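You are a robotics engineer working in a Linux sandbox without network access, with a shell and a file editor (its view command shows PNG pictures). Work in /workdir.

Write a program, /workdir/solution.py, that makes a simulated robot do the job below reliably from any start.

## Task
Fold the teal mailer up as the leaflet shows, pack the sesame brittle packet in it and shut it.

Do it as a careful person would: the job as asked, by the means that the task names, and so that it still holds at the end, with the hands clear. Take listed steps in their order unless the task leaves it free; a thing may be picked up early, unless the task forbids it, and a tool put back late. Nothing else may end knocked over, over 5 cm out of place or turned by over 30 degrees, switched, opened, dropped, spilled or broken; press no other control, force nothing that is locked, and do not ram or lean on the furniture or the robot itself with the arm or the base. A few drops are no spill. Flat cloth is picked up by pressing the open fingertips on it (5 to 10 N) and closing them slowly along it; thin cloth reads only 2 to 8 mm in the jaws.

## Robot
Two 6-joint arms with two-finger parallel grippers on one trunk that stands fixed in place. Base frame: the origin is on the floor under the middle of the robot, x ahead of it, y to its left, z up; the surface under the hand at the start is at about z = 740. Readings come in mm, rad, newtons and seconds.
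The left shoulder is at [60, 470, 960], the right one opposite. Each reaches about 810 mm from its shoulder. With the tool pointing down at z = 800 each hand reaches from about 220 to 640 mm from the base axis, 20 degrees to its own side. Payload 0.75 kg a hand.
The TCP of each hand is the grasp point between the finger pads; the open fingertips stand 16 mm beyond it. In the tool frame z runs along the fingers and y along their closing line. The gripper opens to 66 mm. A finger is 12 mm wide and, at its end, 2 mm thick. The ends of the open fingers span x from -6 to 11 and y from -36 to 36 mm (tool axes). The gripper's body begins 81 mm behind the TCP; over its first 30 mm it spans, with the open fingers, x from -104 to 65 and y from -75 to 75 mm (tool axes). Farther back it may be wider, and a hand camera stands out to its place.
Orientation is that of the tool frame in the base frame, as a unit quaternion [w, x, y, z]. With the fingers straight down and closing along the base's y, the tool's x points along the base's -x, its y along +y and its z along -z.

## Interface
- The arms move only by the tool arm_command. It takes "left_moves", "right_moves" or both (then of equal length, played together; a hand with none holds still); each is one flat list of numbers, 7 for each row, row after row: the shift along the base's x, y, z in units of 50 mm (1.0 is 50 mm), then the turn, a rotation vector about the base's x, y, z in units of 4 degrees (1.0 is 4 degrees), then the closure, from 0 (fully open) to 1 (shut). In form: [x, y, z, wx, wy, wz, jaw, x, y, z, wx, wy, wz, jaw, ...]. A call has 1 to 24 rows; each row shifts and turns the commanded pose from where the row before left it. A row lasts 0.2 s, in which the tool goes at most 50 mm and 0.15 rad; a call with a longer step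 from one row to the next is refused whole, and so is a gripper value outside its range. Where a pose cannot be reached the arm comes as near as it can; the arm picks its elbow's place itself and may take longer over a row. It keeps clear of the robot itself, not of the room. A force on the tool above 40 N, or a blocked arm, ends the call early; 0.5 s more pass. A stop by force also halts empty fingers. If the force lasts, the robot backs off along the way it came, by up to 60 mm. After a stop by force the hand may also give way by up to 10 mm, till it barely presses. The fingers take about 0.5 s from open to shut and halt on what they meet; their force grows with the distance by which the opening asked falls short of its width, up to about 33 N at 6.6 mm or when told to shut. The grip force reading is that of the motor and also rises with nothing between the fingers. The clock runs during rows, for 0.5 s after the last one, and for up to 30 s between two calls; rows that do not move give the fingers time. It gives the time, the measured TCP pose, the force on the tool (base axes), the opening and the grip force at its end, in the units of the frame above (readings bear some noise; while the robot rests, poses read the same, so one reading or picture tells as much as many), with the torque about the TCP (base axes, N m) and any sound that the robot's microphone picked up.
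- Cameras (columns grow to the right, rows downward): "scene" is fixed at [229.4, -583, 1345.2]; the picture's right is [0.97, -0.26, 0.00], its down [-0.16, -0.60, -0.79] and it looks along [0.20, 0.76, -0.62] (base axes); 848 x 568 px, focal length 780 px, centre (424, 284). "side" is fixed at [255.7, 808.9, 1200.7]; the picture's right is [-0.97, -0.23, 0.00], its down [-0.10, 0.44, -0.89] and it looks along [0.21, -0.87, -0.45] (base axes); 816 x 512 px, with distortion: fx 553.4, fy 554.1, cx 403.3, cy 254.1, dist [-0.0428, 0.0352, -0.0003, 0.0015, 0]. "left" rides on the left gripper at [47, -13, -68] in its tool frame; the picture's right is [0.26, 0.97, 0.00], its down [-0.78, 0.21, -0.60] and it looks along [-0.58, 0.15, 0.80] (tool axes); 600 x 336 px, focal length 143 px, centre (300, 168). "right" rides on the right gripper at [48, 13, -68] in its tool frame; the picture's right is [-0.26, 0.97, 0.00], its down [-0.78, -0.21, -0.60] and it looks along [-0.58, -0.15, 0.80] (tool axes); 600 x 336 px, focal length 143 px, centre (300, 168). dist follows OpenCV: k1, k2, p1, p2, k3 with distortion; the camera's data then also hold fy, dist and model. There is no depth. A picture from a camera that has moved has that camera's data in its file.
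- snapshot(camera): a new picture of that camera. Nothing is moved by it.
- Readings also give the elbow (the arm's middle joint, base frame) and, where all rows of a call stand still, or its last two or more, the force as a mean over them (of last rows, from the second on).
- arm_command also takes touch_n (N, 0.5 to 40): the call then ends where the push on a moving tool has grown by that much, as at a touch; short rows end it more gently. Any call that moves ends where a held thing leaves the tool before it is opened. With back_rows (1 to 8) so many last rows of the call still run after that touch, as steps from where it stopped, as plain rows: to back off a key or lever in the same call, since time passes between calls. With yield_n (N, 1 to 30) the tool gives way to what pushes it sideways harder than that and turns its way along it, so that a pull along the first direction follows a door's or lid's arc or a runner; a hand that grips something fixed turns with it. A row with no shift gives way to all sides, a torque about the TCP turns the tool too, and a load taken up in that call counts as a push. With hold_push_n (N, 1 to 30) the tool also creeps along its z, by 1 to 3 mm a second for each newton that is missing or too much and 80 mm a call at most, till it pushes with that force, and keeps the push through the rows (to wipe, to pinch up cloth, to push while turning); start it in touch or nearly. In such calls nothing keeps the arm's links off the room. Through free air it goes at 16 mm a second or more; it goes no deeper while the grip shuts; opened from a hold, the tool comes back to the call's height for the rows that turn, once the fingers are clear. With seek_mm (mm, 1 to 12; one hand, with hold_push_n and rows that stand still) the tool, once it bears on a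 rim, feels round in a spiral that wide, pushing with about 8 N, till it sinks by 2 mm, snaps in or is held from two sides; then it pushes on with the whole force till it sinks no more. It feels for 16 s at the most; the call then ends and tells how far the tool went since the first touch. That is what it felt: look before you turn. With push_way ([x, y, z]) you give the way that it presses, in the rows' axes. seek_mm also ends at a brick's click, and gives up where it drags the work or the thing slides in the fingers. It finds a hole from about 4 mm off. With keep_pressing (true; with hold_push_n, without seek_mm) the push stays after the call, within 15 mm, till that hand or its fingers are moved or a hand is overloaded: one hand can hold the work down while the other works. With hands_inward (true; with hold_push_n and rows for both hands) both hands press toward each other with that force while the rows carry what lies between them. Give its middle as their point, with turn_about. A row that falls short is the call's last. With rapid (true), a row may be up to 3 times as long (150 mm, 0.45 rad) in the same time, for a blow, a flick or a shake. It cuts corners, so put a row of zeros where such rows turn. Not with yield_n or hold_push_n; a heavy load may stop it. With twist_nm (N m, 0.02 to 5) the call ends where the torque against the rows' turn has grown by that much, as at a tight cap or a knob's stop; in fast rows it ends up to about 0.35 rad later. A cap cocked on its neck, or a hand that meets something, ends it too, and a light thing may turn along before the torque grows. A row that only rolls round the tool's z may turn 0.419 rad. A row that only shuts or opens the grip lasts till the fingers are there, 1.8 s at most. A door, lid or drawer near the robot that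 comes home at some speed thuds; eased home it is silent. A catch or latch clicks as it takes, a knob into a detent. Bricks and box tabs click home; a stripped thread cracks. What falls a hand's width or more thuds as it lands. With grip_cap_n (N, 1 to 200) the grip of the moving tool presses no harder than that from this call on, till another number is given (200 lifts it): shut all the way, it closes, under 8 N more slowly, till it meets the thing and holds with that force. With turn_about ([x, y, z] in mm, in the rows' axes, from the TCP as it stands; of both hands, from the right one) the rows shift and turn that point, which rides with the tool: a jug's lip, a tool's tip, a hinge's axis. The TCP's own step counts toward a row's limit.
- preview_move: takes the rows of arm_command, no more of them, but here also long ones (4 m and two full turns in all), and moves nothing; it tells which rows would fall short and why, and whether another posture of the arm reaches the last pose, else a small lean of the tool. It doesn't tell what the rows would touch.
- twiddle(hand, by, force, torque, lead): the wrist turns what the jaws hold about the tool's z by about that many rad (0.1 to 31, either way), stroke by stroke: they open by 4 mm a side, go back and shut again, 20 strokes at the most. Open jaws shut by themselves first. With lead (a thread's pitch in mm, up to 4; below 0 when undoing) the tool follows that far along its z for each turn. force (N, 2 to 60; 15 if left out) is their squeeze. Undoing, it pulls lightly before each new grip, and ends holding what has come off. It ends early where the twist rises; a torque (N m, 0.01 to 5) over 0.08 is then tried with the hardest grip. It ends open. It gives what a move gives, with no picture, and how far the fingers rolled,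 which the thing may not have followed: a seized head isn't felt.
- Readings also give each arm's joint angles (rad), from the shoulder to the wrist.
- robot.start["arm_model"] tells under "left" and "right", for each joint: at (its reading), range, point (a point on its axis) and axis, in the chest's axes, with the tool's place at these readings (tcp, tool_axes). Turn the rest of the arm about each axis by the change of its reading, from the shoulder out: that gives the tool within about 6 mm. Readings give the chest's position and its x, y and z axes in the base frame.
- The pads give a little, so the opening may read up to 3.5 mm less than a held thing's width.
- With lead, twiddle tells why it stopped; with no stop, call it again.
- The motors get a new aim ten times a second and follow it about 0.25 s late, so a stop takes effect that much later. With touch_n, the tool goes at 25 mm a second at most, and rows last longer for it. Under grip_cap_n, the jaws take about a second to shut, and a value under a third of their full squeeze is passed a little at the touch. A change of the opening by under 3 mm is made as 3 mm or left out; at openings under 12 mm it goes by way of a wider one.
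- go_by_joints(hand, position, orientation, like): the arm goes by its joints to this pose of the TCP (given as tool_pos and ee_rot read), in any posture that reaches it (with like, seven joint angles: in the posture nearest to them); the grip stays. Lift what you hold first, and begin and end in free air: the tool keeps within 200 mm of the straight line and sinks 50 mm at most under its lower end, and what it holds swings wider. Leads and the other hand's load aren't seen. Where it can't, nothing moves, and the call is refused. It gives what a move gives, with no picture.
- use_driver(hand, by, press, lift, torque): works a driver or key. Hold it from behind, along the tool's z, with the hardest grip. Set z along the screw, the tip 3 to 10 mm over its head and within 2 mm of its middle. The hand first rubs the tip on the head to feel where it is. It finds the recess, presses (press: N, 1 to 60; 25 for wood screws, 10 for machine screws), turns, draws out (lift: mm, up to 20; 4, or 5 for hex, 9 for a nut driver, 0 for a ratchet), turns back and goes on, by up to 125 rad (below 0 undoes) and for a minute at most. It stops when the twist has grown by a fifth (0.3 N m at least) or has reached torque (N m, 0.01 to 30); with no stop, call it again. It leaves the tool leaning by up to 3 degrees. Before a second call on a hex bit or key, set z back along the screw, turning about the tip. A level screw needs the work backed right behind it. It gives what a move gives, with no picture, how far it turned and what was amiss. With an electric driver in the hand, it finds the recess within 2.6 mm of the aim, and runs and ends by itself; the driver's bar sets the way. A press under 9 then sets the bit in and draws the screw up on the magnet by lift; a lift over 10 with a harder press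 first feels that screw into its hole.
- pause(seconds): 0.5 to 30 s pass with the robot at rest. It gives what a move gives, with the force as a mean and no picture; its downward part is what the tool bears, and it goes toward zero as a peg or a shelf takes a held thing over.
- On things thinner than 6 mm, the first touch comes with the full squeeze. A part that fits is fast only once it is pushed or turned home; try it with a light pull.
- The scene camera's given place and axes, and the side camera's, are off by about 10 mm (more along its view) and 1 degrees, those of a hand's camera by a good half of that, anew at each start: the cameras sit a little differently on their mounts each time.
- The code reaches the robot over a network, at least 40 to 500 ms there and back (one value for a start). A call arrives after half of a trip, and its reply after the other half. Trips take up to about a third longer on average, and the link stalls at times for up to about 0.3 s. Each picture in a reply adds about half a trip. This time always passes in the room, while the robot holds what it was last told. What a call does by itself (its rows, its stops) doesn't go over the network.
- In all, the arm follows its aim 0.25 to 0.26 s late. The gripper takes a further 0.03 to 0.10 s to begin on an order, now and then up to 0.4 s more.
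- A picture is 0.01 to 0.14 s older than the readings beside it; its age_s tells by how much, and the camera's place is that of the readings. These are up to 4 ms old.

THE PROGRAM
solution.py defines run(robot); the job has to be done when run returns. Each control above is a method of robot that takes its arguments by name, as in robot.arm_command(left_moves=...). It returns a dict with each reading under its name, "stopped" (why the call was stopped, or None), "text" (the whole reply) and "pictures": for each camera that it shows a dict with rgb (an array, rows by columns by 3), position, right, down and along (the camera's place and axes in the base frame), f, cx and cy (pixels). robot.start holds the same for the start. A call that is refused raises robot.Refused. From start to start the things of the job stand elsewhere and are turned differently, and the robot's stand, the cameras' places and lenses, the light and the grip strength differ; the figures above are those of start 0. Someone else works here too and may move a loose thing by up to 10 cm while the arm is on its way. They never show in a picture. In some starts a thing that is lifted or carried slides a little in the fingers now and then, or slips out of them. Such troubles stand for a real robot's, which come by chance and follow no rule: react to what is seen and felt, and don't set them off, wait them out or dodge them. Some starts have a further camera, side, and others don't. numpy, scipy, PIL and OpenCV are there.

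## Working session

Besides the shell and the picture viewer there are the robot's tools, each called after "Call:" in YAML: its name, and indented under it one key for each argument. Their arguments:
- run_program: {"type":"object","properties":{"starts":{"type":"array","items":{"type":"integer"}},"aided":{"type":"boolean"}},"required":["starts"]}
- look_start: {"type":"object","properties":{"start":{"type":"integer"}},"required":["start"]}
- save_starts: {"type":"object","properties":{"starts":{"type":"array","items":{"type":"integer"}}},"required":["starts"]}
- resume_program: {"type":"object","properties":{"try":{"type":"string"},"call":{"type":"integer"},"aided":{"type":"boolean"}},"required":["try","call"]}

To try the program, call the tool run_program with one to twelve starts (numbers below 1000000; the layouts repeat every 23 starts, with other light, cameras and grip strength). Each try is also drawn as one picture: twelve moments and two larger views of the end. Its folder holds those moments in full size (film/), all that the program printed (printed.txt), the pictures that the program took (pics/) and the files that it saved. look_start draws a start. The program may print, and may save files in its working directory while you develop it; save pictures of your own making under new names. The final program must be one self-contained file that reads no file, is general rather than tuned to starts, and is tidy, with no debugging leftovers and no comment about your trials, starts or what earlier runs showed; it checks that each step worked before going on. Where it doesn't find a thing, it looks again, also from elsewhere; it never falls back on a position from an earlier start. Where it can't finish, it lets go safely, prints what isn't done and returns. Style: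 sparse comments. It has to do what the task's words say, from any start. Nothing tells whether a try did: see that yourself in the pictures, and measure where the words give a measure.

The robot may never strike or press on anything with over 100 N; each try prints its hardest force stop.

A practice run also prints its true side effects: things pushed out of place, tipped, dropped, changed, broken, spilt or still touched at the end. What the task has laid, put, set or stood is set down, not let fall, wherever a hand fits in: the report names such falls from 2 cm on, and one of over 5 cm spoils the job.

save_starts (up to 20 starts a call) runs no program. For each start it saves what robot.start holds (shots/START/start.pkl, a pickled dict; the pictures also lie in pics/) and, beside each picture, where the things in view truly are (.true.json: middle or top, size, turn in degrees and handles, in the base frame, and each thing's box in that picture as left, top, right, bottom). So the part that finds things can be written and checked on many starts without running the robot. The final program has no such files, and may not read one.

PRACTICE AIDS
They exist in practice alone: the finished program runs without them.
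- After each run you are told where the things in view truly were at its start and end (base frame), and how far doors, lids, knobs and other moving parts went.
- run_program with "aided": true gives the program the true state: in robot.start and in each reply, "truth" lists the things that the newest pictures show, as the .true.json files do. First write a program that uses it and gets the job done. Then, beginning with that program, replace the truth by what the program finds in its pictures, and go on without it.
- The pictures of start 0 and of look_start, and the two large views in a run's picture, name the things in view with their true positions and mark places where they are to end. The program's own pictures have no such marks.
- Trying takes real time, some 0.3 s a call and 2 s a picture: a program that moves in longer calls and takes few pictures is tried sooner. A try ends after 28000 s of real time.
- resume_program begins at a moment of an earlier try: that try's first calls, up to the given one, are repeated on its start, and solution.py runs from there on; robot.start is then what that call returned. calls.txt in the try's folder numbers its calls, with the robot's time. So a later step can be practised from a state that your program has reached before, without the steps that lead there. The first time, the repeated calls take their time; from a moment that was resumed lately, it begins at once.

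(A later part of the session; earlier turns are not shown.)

```bash
cd /workdir && cat steps.py
```

```text
from core import *


UPRIGHT = 96


class Hinge:
    """A crease, seen from the place on it where a finger works: points by angle and radius."""

    def __init__(self, point, out, up=(0, 0, 1), camera=0, aside=(0, 0)):
        self.point, self.out, self.up, self.aside = (np.array(v, float) for v in (point, out, up, aside))
        self.camera = camera

    def along(self, angle):
        c, s = cos_sin(angle)
        return c * self.out + s * self.up

    def at(self, angle, radius):
        return self.point + radius * self.along(angle)

    def lean(self, lean):
        """A number leans the hand outward from the hinge; a tuple gives its axes in full."""
        return (*self.out[:2] * lean + self.aside, self.camera) if np.isscalar(lean) else lean

    def force(self, angle, inward, around):
        return -inward * self.along(angle) + around * self.along(angle + 90)


class Job(Rig):
    HOME = {"left": (330, 270, 990), "right": (330, -230, 990)}

    def __init__(self, robot):
        super().__init__(robot)
        self.pose, self.angle = None, {}

    def way(self, vector):
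        return about_z(self.pose[2]) @ np.asarray(vector, float)

    def place(self, point):
        return np.array([*self.pose[:2], TABLE]) + self.way(point)

    def local(self, hand):
        return about_z(-self.pose[2]) @ (hand.at() - self.place((0, 0, 0)))

    def axes(self, lean_u, lean_v, camera):
        return self.way(tool_axes(lean_u, lean_v, camera))

    def go(self, hand, *way, **options):
        """Move through waypoints (tip, axes, jaw, push) given in the mailer's frame."""
        def world(point=None, axes=None, jaw=None, push=None):
            return (None if point is None else self.place(point), None if axes is None else self.axes(*axes),
                    jaw, None if push is None else self.way(push))
        return self.move(hand, *[world(*w) for w in way], **options)

    def enter(self, hand, point, axes, jaw, tip, height=130, via=(0, 0), clear=14):
        """Travel to a place high over a point and come down to just above it."""
        hand.tip, point = tip, np.array(point, float)
        high = np.array([point[0] + via[0], point[1] + via[1], height])
        low = np.array([high[0], high[1], min(height, point[2] + clear + 25)])
        self.play({hand: hand.swing(self.place(high), self.axes(*axes), jaw)})
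        self.go(hand, (low,), (point + [0, 0, clear],), step=25, learn=True)
        self.check(hand)

    def leave(self, hand, height=130, via=(0, 0)):
        here = self.local(hand)
        self.go(hand, (here + [0, 0, 4], None, None, (0, 0, 0)), (here + [*via, 25],),
                ((here[0] + via[0], here[1] + via[1], height),), step=30, learn=True)

    def home(self, *hands):
        for hand in hands:
            hand.tip = TIP
        self.play({h: h.swing(np.array(self.HOME[h.name]), tool_axes(0, 0, 180), 0) for h in hands}, learn=True)

    def hold(self, hand, point, axes, force=15, **entry):
        self.enter(hand, (*point, 3), axes, 1, TIP, **entry)
        self.go(hand, ((*point, 6),), step=6)
        self.press(hand, force)
        self.note("hold", hand)

    def arc(self, hand, hinge, *stations, step=15, **options):
        """Carry the fingertip round a hinge through stations (angle, radius, lean, force inward, force around)."""
        rows = [np.r_[a, r, hinge.lean(lean), inward, around] for a, r, lean, inward, around in stations]
        rows = rows[:1] + [a + (b - a) * k for a, b in zip(rows, rows[1:])
                           for k in np.linspace(0, 1, int(abs(b[0] - a[0]) / 10) + 2)[1:]]
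        return self.go(hand, *[(hinge.at(a, r), lean, None, hinge.force(a, inward, around))
                               for a, r, *lean, inward, around in rows], step=step, **options)

    def find_edge(self, hand, hinge, length, lean, inward, opening=66):
        """Land the open hand's outer finger outside a panel and slide it against the edge; gives its radius."""
        side = np.sign(tool_axes(0, 0, hinge.camera)[:, 1] @ hinge.out)
        outside = hinge.at(0, length + 11)
        self.enter(hand, outside, hinge.lean(lean), 1 - opening / 66, TIP + side * JAW * opening / 66)
        self.go(hand, (outside + [0, 0, 5],), step=6)
        self.skim(hand, rows=10)
        hinge.point[2] = self.local(hand)[2]
        self.note("landed", hand)
        self.skim(hand, (self.place(hinge.at(0, length - 5)), None, None, self.way(hinge.force(0, 3, -3))), rows=3)
        self.note("edge", hand)
        r = (self.local(hand) - hinge.point) @ hinge.out
        hinge.point[:2] = (self.local(hand) - r * hinge.out)[:2]
        self.bear(hand, hand.at(), self.way(hinge.force(0, inward, -2.5)))
        return r

    def peel(self, hand, hinge, length, angle, inward=11, around=2):
        """Raise a flat panel's edge by friction till its crease gives."""
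        r = self.find_edge(hand, hinge, length, 20, inward)
        self.arc(hand, hinge, (4, r, 20, inward, 0.6), (14, r, 20, inward, around), (angle, r, 20, inward, around), step=12)
        self.note("peel", hand)
        self.arc(hand, hinge, (angle * 0.7, r, 20, inward / 2, 0), (angle * 0.45, r, 20, 0, 0),
                 (angle * 0.25, r + 4, 20, 0, 0), (angle * 0.25, r + 18, 20, 0, 0), step=12)
        self.note("peeled", hand)
        return r

    def slip_under(self, hand, hinge, edge, lean, overlap=7):
        self.go(hand, (hinge.at(0, edge + 14) + [0, 0, 8], hinge.lean(lean)), (hinge.at(0, edge + 10) + [0, 0, 2.5],),
                step=8)
        self.go(hand, (hinge.at(0, edge - overlap) + [0, 0, 2.5],), step=5)
        self.note("under", hand)

    def crease_front(self):
        """Lift the blank by its lid, with the front wall held down, so that lid and front wall stay a little raised."""
        left, right = self.hands
        self.hold(right, (0, -66), (22, -28, 200), 13)
        lid = Hinge((-5, 107, 0), (0, 1, 0), camera=180, aside=(-10, 0))
        r = self.peel(left, lid, 153.3, 38) + 161
        front = Hinge(lid.point - [0, 161, 0], (0, 1, 0), camera=180, aside=(-10, 0))
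        self.slip_under(left, front, r, 28)
        self.arc(left, front, (5, r - 14, 28, 0, 1.2), (40, r - 24, 28, 0, 1.2), (75, r - 36, 28, 0, 1.2), step=20)
        self.note("swept", left)
        self.arc(left, front, (70, r - 30, 28, 0, 0), (45, r - 18, 28, 0, 0), step=20)
        self.leave(right, height=110, via=(0, -20))
        self.arc(left, front, (40, r - 18, 28, 0, 0), (5, r - 16, 28, 0, 0), (4, r + 22, 28, 0, 0), step=20)
        self.leave(left, height=100)
        self.go(right, ((60, -140, 120),))

    def raise_front(self):
        left, right = self.hands
        self.hold(left, (-10, -12), (-30, 35, -130), 15, height=80)
        hinge = Hinge((35, -54, 0), (0, -1, 0), camera=180, aside=(22, 0))
        r = self.find_edge(right, hinge, 46, 24, 4, opening=33)
        self.arc(right, hinge, (10, r, 24, 5, 3), (30, min(r + 3, 45), 24, 5, 7), (55, 41, 24, 1, 8), (90, 42, 24, 0, 8),
                 (115, 44, 24, 2, 8), (133, 42, 24, 3, 9))
        self.robot.pause(seconds=10)
        self.note("front over", right)
        self.arc(right, hinge, (128, 42, 24, 0, 0), (75, 45, 24, 0, 0), (65, 80, 24, 0, 0))
        self.leave(left, height=80, via=(-15, 25))
        self.go(right, ((120, -90, 110),))

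    def hold_flap(self):
        self.hold(self.right, (133, -30), (31, -36, -140), 13, height=80, via=(15, -15))

    def raise_back(self):
        left, right = self.hands
        self.hold_flap()
        hinge, r = Hinge((-15, 54, 0), (0, 1, 0), camera=180, aside=(-10, 0)), 203
        self.enter(left, hinge.at(0, r + 14), hinge.lean(32), 0, TIP + JAW * np.sign(tool_axes(0, 0, 180)[1, 1]))
        self.slip_under(left, hinge, r, 32)
        self.arc(left, hinge, (10, r - 10, 32, 0, 1.8), (60, r - 14, 32, 0, 1.8), (140, r - 16, 32, 0, 1.8), step=20)
        self.note("back 140", left)
        self.arc(left, hinge, (130, r - 16, 32, 0, 0), (66, r - 14, 32, 0, 0), (58, r + 22, 32, 0, 0), (48, r + 22, 32, 0, 0), step=20)
        self.note("back free", left)

    def overfold_back(self):
        left, right = self.hands
        hinge, left.tip = Hinge((-15, 54, 0), (0, 1, 0), camera=180, aside=(-10, 0)), TIP
        self.go(left, (hinge.at(46, 215), hinge.lean(44), 1), (hinge.at(50, 178),))
        self.arc(left, hinge, (60, 178, 44, 0, 0), (90, 175, 44, 0, 1.5), (120, 150, 44, 0, 2))
        self.note("back 120", left)
        self.arc(left, hinge, (126, 130, 44, 1, 2.5), (134, 90, 44, 2, 4), (138, 62, 44, 3, 7), (141, 43, 44, 4, 10), step=8)
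        self.note("back 141", left)
        self.arc(left, hinge, (145, 43, 44, 5, 15), (149, 43, 44, 7, 16), step=8)
        self.note("back 149", left)
        self.leave(right, height=110, via=(25, -20))
        self.note("alone", left)
        lid = Hinge((35, 8, 28 - 22), (0, -1, 0), camera=180, aside=(15, 0))
        self.enter(right, lid.at(19, 178), lid.lean(8), 1, TIP, height=140)
        self.arc(right, lid, (19, 178, 8, 0, 0), (24, 156, 8, 2, 2), (50, 152, 8, 1, 2.3), (88, 150, 8, 0, 2.3))
        self.note("lid back", right)
        self.robot.pause(seconds=5)
        self.arc(right, lid, (80, 150, 8, 0, 0), (45, 160, 8, 0, 0), (45, 195, 8, 0, 0))
        self.go(right, ((150, -90, 120),))
        self.note("lid free", left)
        self.hold_flap()
        self.arc(left, hinge, (140, 45, 44, 0, 0), (120, 75, 44, 0, 0), (100, 130, 44, 0, 0), (80, 180, 44, 0, 0), (55, 195, 44, 0, 0), (55, 250, 44, 0, 0), step=10)
        self.note("back rest", left)
        self.leave(right, height=110, via=(25, -20))

    def wall(self, name, height):
        """Where the front or back wall stands at a height, along the box's width."""
        return (54 + height / np.tan(np.radians(self.angle[name]))) * (1 if name == "back" else -1)

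    def side_of(self, hand):
        return 1 if hand is self.right else -1

    def clamp(self, hand, force=10, off_middle=35, lean=28, via=-4):
        """Pinch the front wall and press the box down by it."""
        s = self.side_of(hand)
        height = 37 if off_middle > 20 else 29
        point = np.array([off_middle * s, self.wall("front", height), height])
        self.enter(hand, point, (lean * s, 0, -90 - 90 * s), 0.4, TIP, height=120, clear=67 - height, via=(0, via))
        self.go(hand, (point,), (None, None, 1), (), (), step=8)
        self.bear(hand, hand.at(), DOWN * force)
        self.note("clamped", hand)

    def unclamp(self, hand):
        here = self.local(hand)
        self.go(hand, (None, None, None, (0, 0, 0)), (None, None, 0.5), (), ((*here[:2], 72),), ((here[0], -85, 85),),
                ((here[0] + 50 * self.side_of(hand), -80, 130),), learn=True)

    def fold_ear(self, hand, name):
        s, back = self.side_of(hand), name == "back"
        hinge = Hinge((82.4 * s, self.wall(name, 30), 24), (s, 0, 0), (0, -1 if back else 1, 0))
        if back:
            way = [(-52, 54, 48, -10, 20), (-30, 42, 48, -10, 25), (0, 42, 40, -8, 35), (30, 42, 30, -10, 45),
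                   (65, 42, 20, -10, 55), (100, 40, 18, -12, 62), (125, 40, 12, -20, 70), (144, 38, 12, -22, 70)]
        else:
            way = [(-35, 42, 18, -5, 82), (45, 40, 18, -5, 82), (120, 38, 18, -5, 82), (135, 38, 15, -2, 82)]
        way = [(a, r, (s * u, v, -90 - camera * s), 0, 2.5 * (a > 0)) for a, r, u, v, camera in way]
        self.enter(hand, hinge.at(*way[0][:2]), way[0][2], 1, TIP, height=110, via=(25 * s, 0))
        self.arc(hand, hinge, *way, step=12)
        self.robot.pause(seconds=4)
        self.note("ear over", hand)
        lean = way[-2][2]
        self.go(hand, *[(hinge.at(a, r) + [0, 0, z], lean, None, (0, 0, 0))
                        for a, r, z in ((128, 40, 0), (105, 44, 3), (88, 50, 14), (85, 54, 40))], step=12)
        self.go(hand, ((130 * s, -20, 110),))
        self.note("ear free", hand)

    def seat_ear(self, hand):
        """Press the back ear down onto the bottom, which draws the back wall upright."""
        s = self.side_of(hand)
        point = np.array([82 * s, 18, 38])
        self.enter(hand, point, (8 * s, -20, -90), 0.4, TIP, height=120, clear=32, via=(0, -15))
        self.go(hand, (point,), (None, None, 1), (), (), step=8)
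        self.go(hand, (point - [0, 8, 5], None, None, (0, -5, -5)), step=3)
        self.note("seated", hand)
        self.go(hand, (self.local(hand), None, None, (0, 0, 0)), (None, None, 0.5), (), (point + [0, -12, 45],), ((140 * s, -10, 110),))

    def raise_side(self, hand):
        s = self.side_of(hand)
        foot = Hinge((85.9 * s, -8, 0), (s, 0, 0), camera=-90, aside=(0, 2))
        top = Hinge((82.5 * s, -8, 54), (s, 0, 0), camera=-90, aside=(0, -10))
        r = self.find_edge(hand, foot, 116, 20, 11, opening=40)
        bend = Hinge(foot.at(0, 54), foot.out, camera=foot.camera, aside=foot.aside)
        r -= 54
        self.arc(hand, bend, (5, r, 20, 11, 0.6), (18, r, 20, 11, 1.5), (30, r, 20, 10, 2.5), (50, r - 1, 20, 6, 4),
                 (68, r - 2, 20, 4, 5), step=6)
        self.note("side 68", hand)
        self.arc(hand, bend, (62, r - 2, 20, 3, 2), (40, r + 1, 20, 0, 0), (25, r + 18, 20, 0, 0), step=8)
        self.note("side released", hand)
        self.slip_under(hand, foot, r + 48, 28, 10)
        self.arc(hand, foot, (10, 94, 28, 1, 2), (24, 85, 28, 1, 3), (45, 82, 20, 1, 2.5), step=10)
        self.note("side 45", hand)
        self.arc(hand, foot, (85, 88, 15, 0, 2.5))
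        self.note("side 85", hand)
        self.arc(hand, top, (100, 40, 15, 0, 4), (150, 40, 15, 0, 5.5))
        self.note("top 150", hand)
        self.arc(hand, top, (135, 40, 15, 0, 0), (90, 42, 15, 0, 0), (30, 48, 15, 0, 0), (10, 70, 15, 0, 0))
        self.note("side free", hand)
        self.go(hand, (top.at(10, 70) + [0, 0, 60],))

    def lock_side(self, hand):
        """Roll the inner wall over with one finger while the other holds the outer wall to the ears, and pinch."""
        s = self.side_of(hand)
        top = Hinge((82 * s, -6, 54), (s, 0, 0), camera=-90, aside=(0, -15))
        hand.tip, way = TIP, []
        for angle, radius, lean, around, outer in ((15, 75, 15, 0, None), (50, 45, 15, 2, None), (90, 38, 15, 3, None), (130, 36, 17, 4, None),
                                                   (163, 35, 20, 5, None), (166, 42, 20, 5, 85), (200, 40, 14, 6, 85),
                                                   (220, 42, 9, 5, 86), (240, 43, 4, 2, 86), (250, 42, 2, 0, 86)):
            inner, (c, sin) = top.at(angle, radius), cos_sin(lean)
            opening = (outer - s * inner[0]) / c if outer else 64
            way.append((inner + opening / 2 * np.array([s * c, 0, -sin]), top.lean(lean), 1 - opening / 66,
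                        top.force(angle, 0, around) - top.out * (4 if outer else 0)))
        self.go(hand, (way[0][0] + [0, 0, 55], *way[0][1:]), way[0])
        self.go(hand, *way[1:5], step=12)
        self.note("roll 163", hand)
        self.go(hand, way[5], (), step=5)
        self.note("roll 166", hand)
        self.go(hand, *way[6:8], step=5)
        self.note("roll 220", hand)
        self.go(hand, *way[8:], step=4)
        self.note("roll 255", hand)
        self.go(hand, *[(((86 - max(opening, 8) / 2) * s, -6, z), None, 1 - opening / 66, (-2 * s, 0, 0))
                        for opening, z in ((20, 18), (15, 21), (10, 25), (0, 29))], (), step=3)
        self.note(f"pinched {hand.opening}", hand)
        self.bear(hand, hand.at(), DOWN * 10)
        self.go(hand, (), (), grip_cap_n=11)
        self.note(f"capped {hand.opening}", hand)
        self.go(hand, (self.local(hand) - [0, 0, 8], None, None, DOWN * 18), step=3)
        self.note(f"wiped {hand.opening}", hand)
        self.go(hand, (self.local(hand), None, 0.8, (0, 0, 0)), (None, None, 0.6), (), ((90 * s, -20, 100),), grip_cap_n=200)
        self.note("side done", hand)

    def hold_lid(self, hand):
        """Pinch the lid through its tuck flap, stand it upright and press the box down by it."""
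        s = self.side_of(hand)
        lid = Hinge((32 * s, 54, 54.3), (0, 1, 0), camera=-90 - 90 * s, aside=(28 * s, 0))
        rest = 90 + self.angle["lid"]
        upright = max(rest, 86)
        self.enter(hand, lid.at(rest, 153), lid.lean(-8), 0, TIP, height=230, clear=18)
        self.go(hand, (lid.at(rest, 135),), step=12)
        self.arc(hand, lid, (rest, 135, -8, 0, 0), (upright + 8 * (rest < upright), 132, 90 - upright, 0, 0))
        self.go(hand, (lid.at(upright, 125), None, 0.6), (lid.at(upright, 86),), (None, None, 1), (), (), step=10)
        self.note("lid pinched", hand)
        self.press(hand, 14)
        depth = self.local(hand)[2] - 54.3
        self.arc(hand, lid, (upright, depth, 90 - upright, 14, 0), (UPRIGHT, depth, 90 - UPRIGHT, 14, 2), step=6)
        self.note("lid held", hand)

    def release_lid(self, hand):
        here = self.local(hand)
        self.go(hand, (here, None, None, (0, 0, 0)), (here + [0, 8, 0], None, 0.3), (), (here + [0, 14, 85],),
                (here + [90 * self.side_of(hand), 0, 95],), step=15, learn=True)

    def fold_wing(self, hand):
        """Lead the wing round with the front finger, then pinch it to the lid against the rear one."""
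        s, (c, sin) = self.side_of(hand), cos_sin(UPRIGHT)
        wing = Hinge((74.5 * s, 54 + 70 * c, 54.3 + 70 * sin), (s, 0, 0), (0, -sin, c))
        axes, way = (33 * s, 90 - UPRIGHT, 90 - 90 * s), []
        for angle, radius, around, opening in ((-48, 38, 0, 30), (-15, 28, 1, 30), (20, 27, 3, 45), (55, 30, 5, 55), (90, 32, 7, 55),
                                               (110, 33, 5, 36), (125, 34, 2, 29), (140, 36, 0, 23), (152, 38, 0, 17)):
            way.append((wing.at(angle, radius) - wing.up * opening / 2, axes, 1 - opening / 66, wing.force(angle, 0, around)))
        self.enter(hand, way[0][0], axes, way[0][2], TIP * [0, 1, 1], height=190, clear=32)
        self.go(hand, way[0], step=12)
        self.go(hand, *way[1:], step=8)
        self.note(f"wing over {hand.opening}", hand)
        self.robot.pause(seconds=4)
        self.go(hand, *[(wing.at(angle, 35) - wing.up * opening / 2, None, 1 - opening / 66, (0, 0, 0))
                        for angle, opening in ((135, 34), (110, 50), (80, 55), (60, 55))], step=10)
        self.go(hand, (self.local(hand) + [60 * s, 0, 60],))
        self.note("wing free", hand)

    def tilt_lid(self, hand, angle):
        s, here = self.side_of(hand), self.local(hand)
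        lid, depth = Hinge((32 * s, 54, 54.3), (0, 1, 0), camera=-90 - 90 * s, aside=(28 * s, 0)), here[2] - 54.3
        self.arc(hand, lid, (UPRIGHT, depth, 90 - UPRIGHT, 14, 0), (angle, depth, 90 - angle, 14, 0), step=6)

    def crease_tuck(self, hand, angle):
        """Slide the pinch up to the tuck flap and keep that upright while the lid is laid back."""
        s = self.side_of(hand)
        lid = Hinge((25 * s, 54, 54.3), (0, 1, 0), camera=-90 - 90 * s, aside=(20 * s, 0))

        def grip(angle, lean, depth=16):
            return lid.at(angle, 104.6) + depth * lid.along(90 - lean), lid.lean(lean)
        self.go(hand, (self.local(hand), None, None, (0, 0, 0)), (None, None, 0.65), (), grip(angle, 90 - angle), (None, None, 1), (), ())
        self.note("tuck pinched", hand)
        for angle, lean in ((65, 5), (50, -10), (35, -20), (20, -24), (10, -24)):
            self.go(hand, (*grip(angle, lean), None, lid.force(angle, 0, -3)), step=8)
            self.note(f"tuck {angle}", hand)
        self.robot.pause(seconds=3)
        self.go(hand, (*grip(25, -22), None, (0, 0, 0)), grip(45, -18), (None, None, 0.2), (), grip(45, -18, 75), step=10)
        self.note("tuck free", hand)

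    def raise_lid(self):
        """Push the lid forward from behind, then stand the fingertips against the back wall."""
        hand, rest = self.left, 90 + self.angle["lid"]
        lid = Hinge((0, 56, 54.3), (0, 1, 0), camera=180)
        self.enter(hand, lid.at(rest, 82) + [0, 32, -12], lid.lean(54), 1, TIP, height=150, clear=0, via=(0, 35))
        self.arc(hand, lid, (rest - 12, 86, 54, 0, 0), (rest, 82, 54, 0, 1.5), (105, 84, 54, 0, 3.5))
        self.note("lid forward", hand)
        self.robot.pause(seconds=4)
        self.arc(hand, lid, (103, 84, 54, 0, 0), (68, 75, 54, 0, 0))
        self.go(hand, ((0, 70, 42),))
        self.note("lid free", hand)

    def back_up(self):
        self.go(self.left, ((0, 52, 42),), step=5)
        self.note("backed", self.left)

    def shut(self):
        """Lead the lid down by its tuck flap, squeeze that under between both fingers and press the lid home."""
        hand, lean = self.right, -20
        lid = Hinge((0, 54, 54.3), (0, 1, 0), camera=180)
        across = lid.along(-lean)

        def station(angle, tuck, slack, inward=0, around=0, above=0):
            front = lid.at(angle, 104.6) + 28 * lid.along(angle + tuck) + (1.4 + above) * lid.along(angle + tuck - 90)
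            normal = lid.along(angle - 90)
            opening = max((1.4 - (front - lid.point) @ normal) / (across @ normal) + slack, 46 if slack > 5 else 0)
            return front + across * opening / 2, None, 1 - opening / 66, lid.force(angle + 15, inward, around)
        first = station(90 + self.angle["lid"], self.angle["tuck"], 15, above=10)
        self.enter(hand, first[0], lid.lean(lean), first[2], TIP, height=225, clear=10, via=(0, -25))
        rest, tuck = 90 + self.angle["lid"], self.angle["tuck"]
        for point in ((rest, tuck, 15), (100, tuck + 6, 15, 1, 1.5), (115, 75, 15, 3, 2), (130, 85, 8, 6, 2.5), (143, 90, 0, 6, 3),
                      (145, 114, -1, 8, 3), (152, 114, -1, 8, 3.5), (160, 112, -1, 8, 4)):
            self.go(hand, station(*point), step=5, learn=True)
            self.note(f"shut {point[:2]} {hand.opening} {station(*point)[0]}", hand)
        rear = self.local(hand) + across * hand.opening / 2
        for point, lean, opening, force in ((rear, -8, 50, 4), ((-12, 79), -8, 60, 4), ((-12, 66), -8, 60, 7), ((-12, 55), -8, 60, 10)):
            self.go(hand, ((0, *point[-2:]) - lid.along(-lean) * opening / 2, lid.lean(lean), 1 - opening / 66, DOWN * force), step=5)
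            self.note(f"down", hand)
        self.robot.pause(seconds=10)
        self.note("pressed", hand)
        self.go(hand, (self.local(hand), None, None, (0, 0, 0)), (self.local(hand) + [0, -20, 80],), step=10)
        self.note("left", hand)
        self.go(self.left, ((0, 80, 50),), ((0, 130, 130),))

    def shift_packet(self, hand, start, goal, via, lean=12):
        """Carry the packet between two poses (x, y, yaw); the hand leans toward the end that the yaw points to."""
        def grip(pose, height):
            return np.array([*pose[:2], TABLE + height]), about_z(pose[2]) @ tool_axes(lean, 0, 0)
        hand.tip = TIP
        self.play({hand: hand.swing(*grip(start, 110), 0)})
        self.move(hand, grip(start, 45), learn=True)
        self.move(hand, grip(start, 13), step=8)
        self.move(hand, (None, None, 1), *[()] * 6, grip_cap_n=14)
        self.note(f"packet {hand.opening}", hand)
        self.move(hand, grip(start, 35), grip(via, 35), grip(via, 85), grip(goal, 85), grip(goal, 45))
        self.move(hand, grip(goal, 20), step=6)
        self.press(hand, 4)
        self.note("packet down", hand)
        self.move(hand, (None, None, 0.2, (0, 0, 0)), (), (), grip(goal, 120), grip_cap_n=200)

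    def slide(self, hand, goal):
        """Slide the box to a pose by the wall that the hand pinches."""
        point, axes = self.local(hand), about_z(-self.pose[2]) @ hand.aim()[1]
        start, way = self.pose, []
        change = np.array([*(goal[:2] - start[:2]), wrap(goal[2] - start[2])])
        for k in np.linspace(0, 1, 7):
            self.pose = start + k * change
            way.append((self.place(point + [0, 0, 2]), self.way(axes), None, (0, 0, 0)))
        self.move(hand, *way, step=12)
        self.note("slid", hand)

    def carry(self, goal):
        hand = self.right
        point = np.array([15, self.wall("front", 35), 35])
        self.enter(hand, point, (20, 0, 180), 0.4, TIP, height=120, clear=30)
        self.go(hand, (point,), (None, None, 1), (), (), step=8)
        self.slide(hand, goal)
        self.unclamp(hand)

    def drag(self, spots, goal):
        """Slide the flat blank to a pose under two fingertips."""
        for hand, (point, axes) in spots.items():
            self.enter(hand, (*point, 3), axes, 1, TIP, height=70)
            self.go(hand, ((*point, 7),), step=6)
        for hand in spots:
            self.press(hand, 7)
        change = np.array([*(goal[:2] - self.pose[:2]), wrap(goal[2] - self.pose[2])])
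        n = int(np.linalg.norm(change[:2]) / 9 + abs(change[2]) / 4) + 3
        poses = self.pose + change * np.linspace(0, 1, n)[:, None]
        ways = {}
        for hand in spots:
            track = np.array([[*p[:2], TABLE] + about_z(p[2]) @ self.local(hand) for p in poses])
            pulls = [3.5 * unit(d) + DOWN * 7 for d in np.diff(track, axis=0)]
            ways[hand] = [(track[0], None, None, pulls[0])] + [(p, None, None, f) for p, f in zip(track[1:], pulls)]
        self.play({hand: hand.line(way, 50) for hand, way in ways.items()})
        self.pose = poses[-1]
        self.note("dragged", hand)
        self.play({h: h.line([(h.at(), None, None, DOWN * 4), (h.at() - DOWN * 8, None, None, (0, 0, 0)), (h.at() - DOWN * 50,)], 12)
                   for h in spots})
```

```bash
cd /workdir && cat dev.py && cat vis.py && cat solution.py && cat data.py && cat lg
```

```text
import sys,os,pickle; sys.path.insert(0,'/workdir')
from steps import *
np.set_printoptions(precision=1,suppress=True,linewidth=200)
AB={'front wall':'F','back wall':'B','lid':'lid','tuck flap':'T'}
for w,k in (('left','-'),('right','+')):
    AB.update({f'{w} front ear':'fe'+k,f'{w} back ear':'be'+k,f'{w} outer wall':'o'+k,f'{w} wall top':'t'+k,f'{w} inner wall':'i'+k,f'{w} lid wing':'w'+k})
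LONG={'F':'front','B':'back','T':'tuck',**{a+k:b+k for k in '-+' for a,b in dict(fe='fear',be='bear',o='outer',t='top',i='inner',w='wing').items()}}
class Spy:
    def __init__(s,r,d): s.r=r; s.d=d; s.start=r.start; s.Refused=r.Refused
    def __getattr__(s,k):
        def f(*a,**kw):
            r=getattr(s.r,k)(*a,**kw); s.d.calls+=1; s.d.upd(r)
            ex=[l for l in r.get('text','').split('\n') if l and not l.startswith(('left_','right_','time','chest','left joints','right joints'))]
            if ex and k!='snapshot': s.d.P('  >',s.d.calls,ex)
            return r
        return f
class Dev(Job):
    only=None
    def __init__(s,robot,resume=None):
        s.fake=type(robot).__name__=='Fake'; log=open('log.txt','w')
        if resume:
            s.__dict__.update(pickle.load(open(f'/workdir/tmp/ck/{resume}.pkl','rb')))
            if s.fake: robot.restore(s)
        else:
            s.calls=0; s.truth={}; s.upd(robot.start); Job.__init__(s,robot); s.sync()
        s.log=log; s.robot=Spy(robot,s)
        if s.fake: robot.job=s
    def upd(s,r):
        for t in r.get('truth',[]): s.truth[t['name'].replace('teal mailer ','')]=t
    def P(s,*a): print(*a,file=s.log,flush=True)
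    def true_pose(s): m=s.truth['teal mailer']; return np.array([*m['centre'][:2],m['yaw']],float)
    def sync(s,expect=None,**ang):
        if s.fake and s.pose is not None:
            if expect is not None: s.pose=np.array(expect,float)
            s.angle={**getattr(s,'angle',{}),**ang}
        else: s.pose=s.true_pose(); s.angle={LONG.get(k,k):v for k,v in s.angles().items()}
    def angles(s): return {AB[k]:v['now'] for k,v in s.truth.items() if k in AB and 'now' in v}
    def note(s,tag,hand=None,only=None):
        t=s.truth['teal mailer'].get('tilt')
        s.P(s.calls,tag,' '.join(f'{k}={v:.0f}' for k,v in sorted(s.angles().items()) if abs(v)>1.4 and (not s.only or k in s.only)),'@',*s.true_pose().astype(int),*(['tilt',t] if t else []),*([s.local(hand),'F',s.net(hand),'max',*[int(np.linalg.norm(h.force)) for h in s.hands]] if hand else []))
    def press(s,hand,force):
        if s.fake: s.move(hand,(hand.aim()[0]-[0,0,3],))
        else: Job.press(s,hand,force)
    def skim(s,hand,*way,rows=0):
        if s.fake: s.move(hand,*way,(hand.aim()[0]-[0,0,5],) if not way else ())
        else: Job.skim(s,hand,*way,rows=rows)
    def take(s,reply):
        Job.take(s,reply)
        if not s.fake:
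            with open('strain.txt','a') as f:
                for h in s.hands: print(s.calls,int(h.name=='right'),*np.r_[h.sent[0]-h.p,h.strained()-h.p,h.force,h.bias*1000,(h.q-h.measured)*1000].round(2),file=f)
        return reply
    def check(s,hand): s.record(hand.name); s.sync()
    def record(s,*cams):
        for c in cams:
            p=s.snap(c)
            if not s.fake:
                pickle.dump(dict(cam=c,pic={k:v for k,v in dict(p).items()},pose=s.true_pose(),angle={LONG.get(k,k):v for k,v in s.angles().items()},belief=(s.pose,s.angle),packet=s.truth.get('sesame brittle packet'),
                    hands={h.name:dict(p=h.p,R=h.R,q=h.measured,opening=h.opening,tip=h.tip) for h in s.hands},stage=[f.name for f in __import__('traceback').extract_stack() if 'steps' in f.filename]),open(f'rec{s.calls:03d}.pkl','wb'))
    def net(s,h): return (about_z(-s.pose[2])@h.force).round().astype(int)
    def snap(s,c):
        r=s.robot.snapshot(camera=c); return r['pictures'][c]
    def ck(s,name):
        s.P('CK',name,s.calls,os.getcwd())
        if not s.fake: pickle.dump({k:v for k,v in s.__dict__.items() if k not in('robot','log','fake')},open(f'/workdir/tmp/ck/{name}.pkl','wb'))
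import numpy as np, cv2
from scipy.spatial.transform import Rotation as Rot
def rv(v): return Rot.from_rotvec(v).as_matrix()
TABLE=740.; HALF=1.35
def panels():
    def sym(p): return p+[(-u,v) for u,v in p[::-1]]
    def arc(u,v,r,a,b): return [(u+r*np.cos(t),v+r*np.sin(t)) for t in np.radians(np.linspace(a,b,5))]
    P={'base':(None,None,None,sym([(85.9,-54),(85.9,54)])),
       'front':('base',(0,-54),(0,-1),sym([(83.5,-54),(83.5,-107.8)]+arc(0,-107.8,10.5,0,80))),
       'back':('base',(0,54),(0,1),sym([(83.5,54),(83.5,107)])),
       'lid':('back',(0,107),(0,1),sym([(75.3,107),(75.3,211.6)])),
       'tuck':('lid',(0,211.6),(0,1),sym([(70.4,211.6)]+arc(48.4,238.3,22,0,90)))}
    ear=[(82.4,57.5),(131,57.5),(133.3,60),(133.3,89.5),(108,104),(82.4,106)]
    inner=[(145.6,51.3),(198.5,48.5),(198.5,37.5),(202,36),(202,20.5),(198.5,19)]
    for s,k in ((-1,'-'),(1,'+')):
        def add(name,parent,u,p): P[name+k]=(parent,(s*u,0),(s,0),[(s*a,b) for a,b in p])
        add('fear','front',82.4,[(u,-v) for u,v in ear]); add('bear','back',82.4,ear)
        add('outer','base',85.9,[(85.9,55.5),(138.8,55.5),(138.8,-55.5),(85.9,-55.5)])
        add('top','outer'+k,138.8,[(138.8,51.5),(145.6,51.5),(145.6,-51.5),(138.8,-51.5)])
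        add('inner','top'+k,145.6,inner+[(u,-v) for u,v in inner[::-1]])
        add('wing','lid',74.5,[(74.5,206.5),(119.3,191),(119.3,155),(105,131),(90,115),(77,109),(74.5,109)])
    out={}
    for n,(par,at,d,p) in P.items():
        p=np.array(p,float)
        if np.sum(p[:,0]*np.roll(p[:,1],-1)-p[:,1]*np.roll(p[:,0],-1))<0: p=p[::-1]
        out[n]=(par,par and np.array([*at,0.]),par and np.cross([*d,0.],[0,0,1]),np.c_[p,np.zeros(len(p))])
    return out
PANELS=panels(); NAMES=list(PANELS)
def rim(p,step=4):
    S=[];N=[]
    for a,b in zip(p,np.roll(p,-1,0)):
        L=np.linalg.norm(b-a); n=max(1,int(L/step)); t=(b-a)/L
        S+=[a+(b-a)*(k+.5)/n for k in range(n)]; N+=[(t[1],-t[0],0)]*n
    return np.array(S),np.array(N)
RIMS={n:rim(p[3]) for n,p in PANELS.items()}
def frames(pose,ang):
    F={'base':(rv([0,0,np.radians(pose[2])]),np.array([pose[0],pose[1],TABLE+HALF]))}
    for n,(par,at,ax,_) in PANELS.items():
        if par:
            R,t=F[par]; r=rv(ax*np.radians(ang.get(n,0))); F[n]=(R@r,t+R@(at-r@at))
    return F
class View:
    def __init__(s,c):
        s.p=np.array(c['position'],float); s.R=Rot.from_matrix(np.array([c['right'],c['down'],c['along']]).T).as_matrix()
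        s.f=np.array([c['f'],c.get('fy',c['f'])]); s.c=np.array([c['cx'],c['cy']],float); s.k=c.get('dist'); s.rgb=c['rgb']
        f=c['rgb'].astype('f4'); s.chroma=cv2.GaussianBlur((f[...,1]+f[...,2])/2-f[...,0],(0,0),.7); s.light=cv2.GaussianBlur(f.max(2),(0,0),.7)
        s.teal=(s.chroma>20)&(s.chroma>.3*s.light)&(np.abs(f[...,1]-f[...,2])<.6*s.chroma+6)
        s.pivot=s.p.copy(); s.p0,s.R0=s.p.copy(),s.R.copy(); s.d=np.zeros(6); s.sigma=np.array([10,10,10,.02,.02,.02])
    def move(s,d):
        s.d=d; r=rv(d[3:]); s.p=s.pivot+d[:3]+r@(s.p0-s.pivot); s.R=r@s.R0
    def px(s,P):
        c=(P-s.p)@s.R; x=c[...,:2]/np.maximum(c[...,2:],1)
        if s.k is not None:
            r=np.minimum((x*x).sum(-1,keepdims=True),2); x=x*(1+s.k[0]*r+s.k[1]*r*r)
        return x*s.f+s.c-.5
    def depth(s,P): return (P-s.p)@s.R[:,2]
def sample(im,p): return cv2.remap(im,p[...,0].astype('f4'),p[...,1].astype('f4'),cv2.INTER_LINEAR,borderValue=np.nan)
def inside(poly,q):
    a,b=poly[:,None,:2],np.roll(poly,-1,0)[:,None,:2]; dy=b[...,1]-a[...,1]
    return (((a[...,1]>q[:,1])!=(b[...,1]>q[:,1]))&(q[:,0]<a[...,0]+(q[:,1]-a[...,1])*(b[...,0]-a[...,0])/np.where(dy==0,1,dy))).sum(0)%2==1
def covered(F,eye,P):
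    hit=np.zeros(len(P),bool)
    for n,(R,t) in F.items():
        o=(eye-t)@R; d=(P-eye)@R; k=(np.sign(o[2])*HALF-o[2])/np.where(np.abs(d[:,2])<1e-9,1e-9,d[:,2])
        hit|=(k>0)&inside(PANELS[n][3],o+k[:,None]*d)
    return hit
def outline(v,F):
    P=[];N=[];T=[];I=[]
    for i,(n,(R,t)) in enumerate(F.items()):
        S,U=RIMS[n]; side=np.sign((v.p-t)@R[:,2])
        P.append((S+[0,0,side*HALF])@R.T+t); N.append(U@R.T); T.append(np.cross([0,0,1],U)@R.T); I+=[i]*len(S)
    P,N,T=map(np.vstack,(P,N,T)); I=np.array(I); x=v.px(P); h,w=v.teal.shape
    k=(v.depth(P)>15)&(x>2).all(1)&(x<[w-3,h-3]).all(1); P,N,T,I,x=P[k],N[k],T[k],I[k],x[k]
    t=v.px(P+T*.5)-x; n=t[:,::-1]*[1,-1]/np.linalg.norm(t,axis=1,keepdims=True); g=((v.px(P+N*.5)-x)*n).sum(1)*2; n*=np.sign(g)[:,None]
    out=np.minimum(2.5/np.maximum(np.abs(g),1e-3),25)[:,None]
    k=~covered(F,v.p,P+N*out)&~covered(F,v.p,P+N*out*.3)&(np.abs(g)>.1)
    return P[k],x[k],n[k],I[k]
def find_edges(v,x,n,reach):
    t=np.arange(-reach-5,reach+5.1,.5); Q=x[:,None]+t[None,:,None]*n[:,None]; C=sample(v.chroma,Q); L=sample(v.light,Q)
    a,b=C[:,6:-14],C[:,14:-6]; g=C[:,9:-11]-C[:,11:-9]; t=t[10:-10]
    ok=(a>20)&(a>.28*L[:,6:-14])&(b<.45*a)&(np.maximum(L[:,14:-6],L[:,20:])>.75*L[:,6:-14])&(g>.12*a)
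    ok[:,1:-1]&=(g[:,1:-1]>=g[:,:-2])&(g[:,1:-1]>g[:,2:]); ok[:,[0,-1]]=False
    j=np.argmin(np.where(ok,np.abs(t),1e9),1); i=np.arange(len(x)); found=ok[i,j]; j=np.clip(j,1,len(t)-2)
    l,m,r=g[i,j-1],g[i,j],g[i,j+1]
    with np.errstate(all='ignore'): return np.where(found,t[j]+.25*(l-r)/(l-2*m+r),0),found
def chain(n): return [n]+chain(PANELS[n][0]) if PANELS[n][0] else []
def fit(views,pose,ang,loose={},spose=(.01,.01,.01),reach=(24,16,10,6,4,3,3)):
    free=list(loose); x0=np.r_[pose,[ang.get(n,0) for n in free],np.zeros(6*len(views))]; m=3+len(free)
    x=np.r_[x0[:m],np.concatenate([v.d for v in views])]; sig=np.r_[spose,[loose[n] for n in free],np.concatenate([v.sigma for v in views])]
    for r in reach:
        ang={**ang,**dict(zip(free,x[3:m]))}; F=frames(x[:3],ang); rows=[];res=[];total=0
        for k,v in enumerate(views):
            P,u,n,I=outline(v,F); total+=len(P)
            if not len(P): continue
            e,ok=find_edges(v,u,n,r); P,u,n,I,e=P[ok],u[ok],n[ok],I[ok],e[ok]
            G=np.stack([((v.px(P+d*.2)-u)*n).sum(1)/.2 for d in np.eye(3)],1); J=np.zeros((len(P),len(x)))
            J[:,:2]=G[:,:2]; J[:,2]=np.cross(P-F['base'][1],G)[:,2]*np.pi/180
            for j,name in enumerate(free):
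                R,t=F[name]; _,at,ax,_=PANELS[name]; below=np.array([name in chain(a) for a in NAMES])[I]
                J[:,3+j]=below*(np.cross(P-R@at-t,G)@(R@ax))*np.pi/180
            J[:,m+6*k:m+6*k+6]=-np.c_[G,np.cross(P-v.pivot-v.d[:3],G)]; rows.append(J); res.append(e)
        if not rows: return x[:3],ang,dict(n=0,good=0,total=total,sd=sig[:m],rms=9)
        J=np.vstack(rows); e=np.concatenate(res); dx=np.zeros(len(x))
        for c in (r/2,r/4,r/6):
            c=max(c,.6); w=1/(1+((e-J@dx)/c)**2)**2/(4*c)**2
            A=J.T@(J*w[:,None])+np.diag(sig**-2.); dx=np.linalg.solve(A,J.T@(w*e)+(x0-x)/sig**2)
        x=x+dx
        for k,v in enumerate(views): v.move(x[m+6*k:m+6*k+6])
    e=e-J@dx; good=np.abs(e)<1.2
    return x[:3],{**ang,**dict(zip(free,x[3:m]))},dict(n=len(e),good=int(good.sum()),total=total,sd=np.sqrt(np.diag(np.linalg.inv(A))),rms=np.sqrt(np.mean(e[good]**2)) if good.any() else 9)
def draw(v,pose,ang,k=2):
    im=cv2.resize(v.rgb,None,fx=k,fy=k,interpolation=cv2.INTER_CUBIC); F=frames(pose,ang)
    for n,(R,t) in F.items():
        P=RIMS[n][0]@R.T+t+R[:,2]*HALF*np.sign((v.p-t)@R[:,2])
        for p in v.px(P[v.depth(P)>15]):
            if np.abs(p).max()<2000: cv2.circle(im,tuple(int(a) for a in (p+.5)*k),1,(255,255,0),-1)
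    P,u,n,I=outline(v,F)
    if len(P):
        e,ok=find_edges(v,u,n,3)
        for p,g in zip(u,ok&(np.abs(e)<1.2)): cv2.circle(im,tuple(int(a) for a in (p+.5)*k),2,(0,255,0) if g else (255,0,0),-1)
    return im[...,::-1]
import sys; sys.path.insert(0,'/workdir')
from dev import *
def run(robot):
    j=Dev(robot,'t'); L,R=j.hands; j.only=['w+','w-','lid','T']
    j.shut(); j.go(L,((-100,250,200),)); j.robot.pause(seconds=20); j.record('scene','right'); j.note('end'); j.P(j.truth['sesame brittle packet'])
import glob,pickle,numpy as np,re
def recs(pattern='runs/*/rec*.pkl',unique=True):
    seen={}
    for f in sorted(glob.glob('/workdir/'+pattern)):
        r=pickle.load(open(f,'rb')); r['f']=f[14:]; r['start']=int(re.search(r'start(\d+)',f)[1])
        seen[(r['start'],r['cam'],tuple(r['stage']),tuple(int(v/25+.5) for k,v in sorted(r['angle'].items()))) if unique else f]=r
    return list(seen.values())
#!/bin/bash
R=$(ls -d /workdir/runs/* | tail -1); cut -c1-${1:-230} $R/log.txt
```

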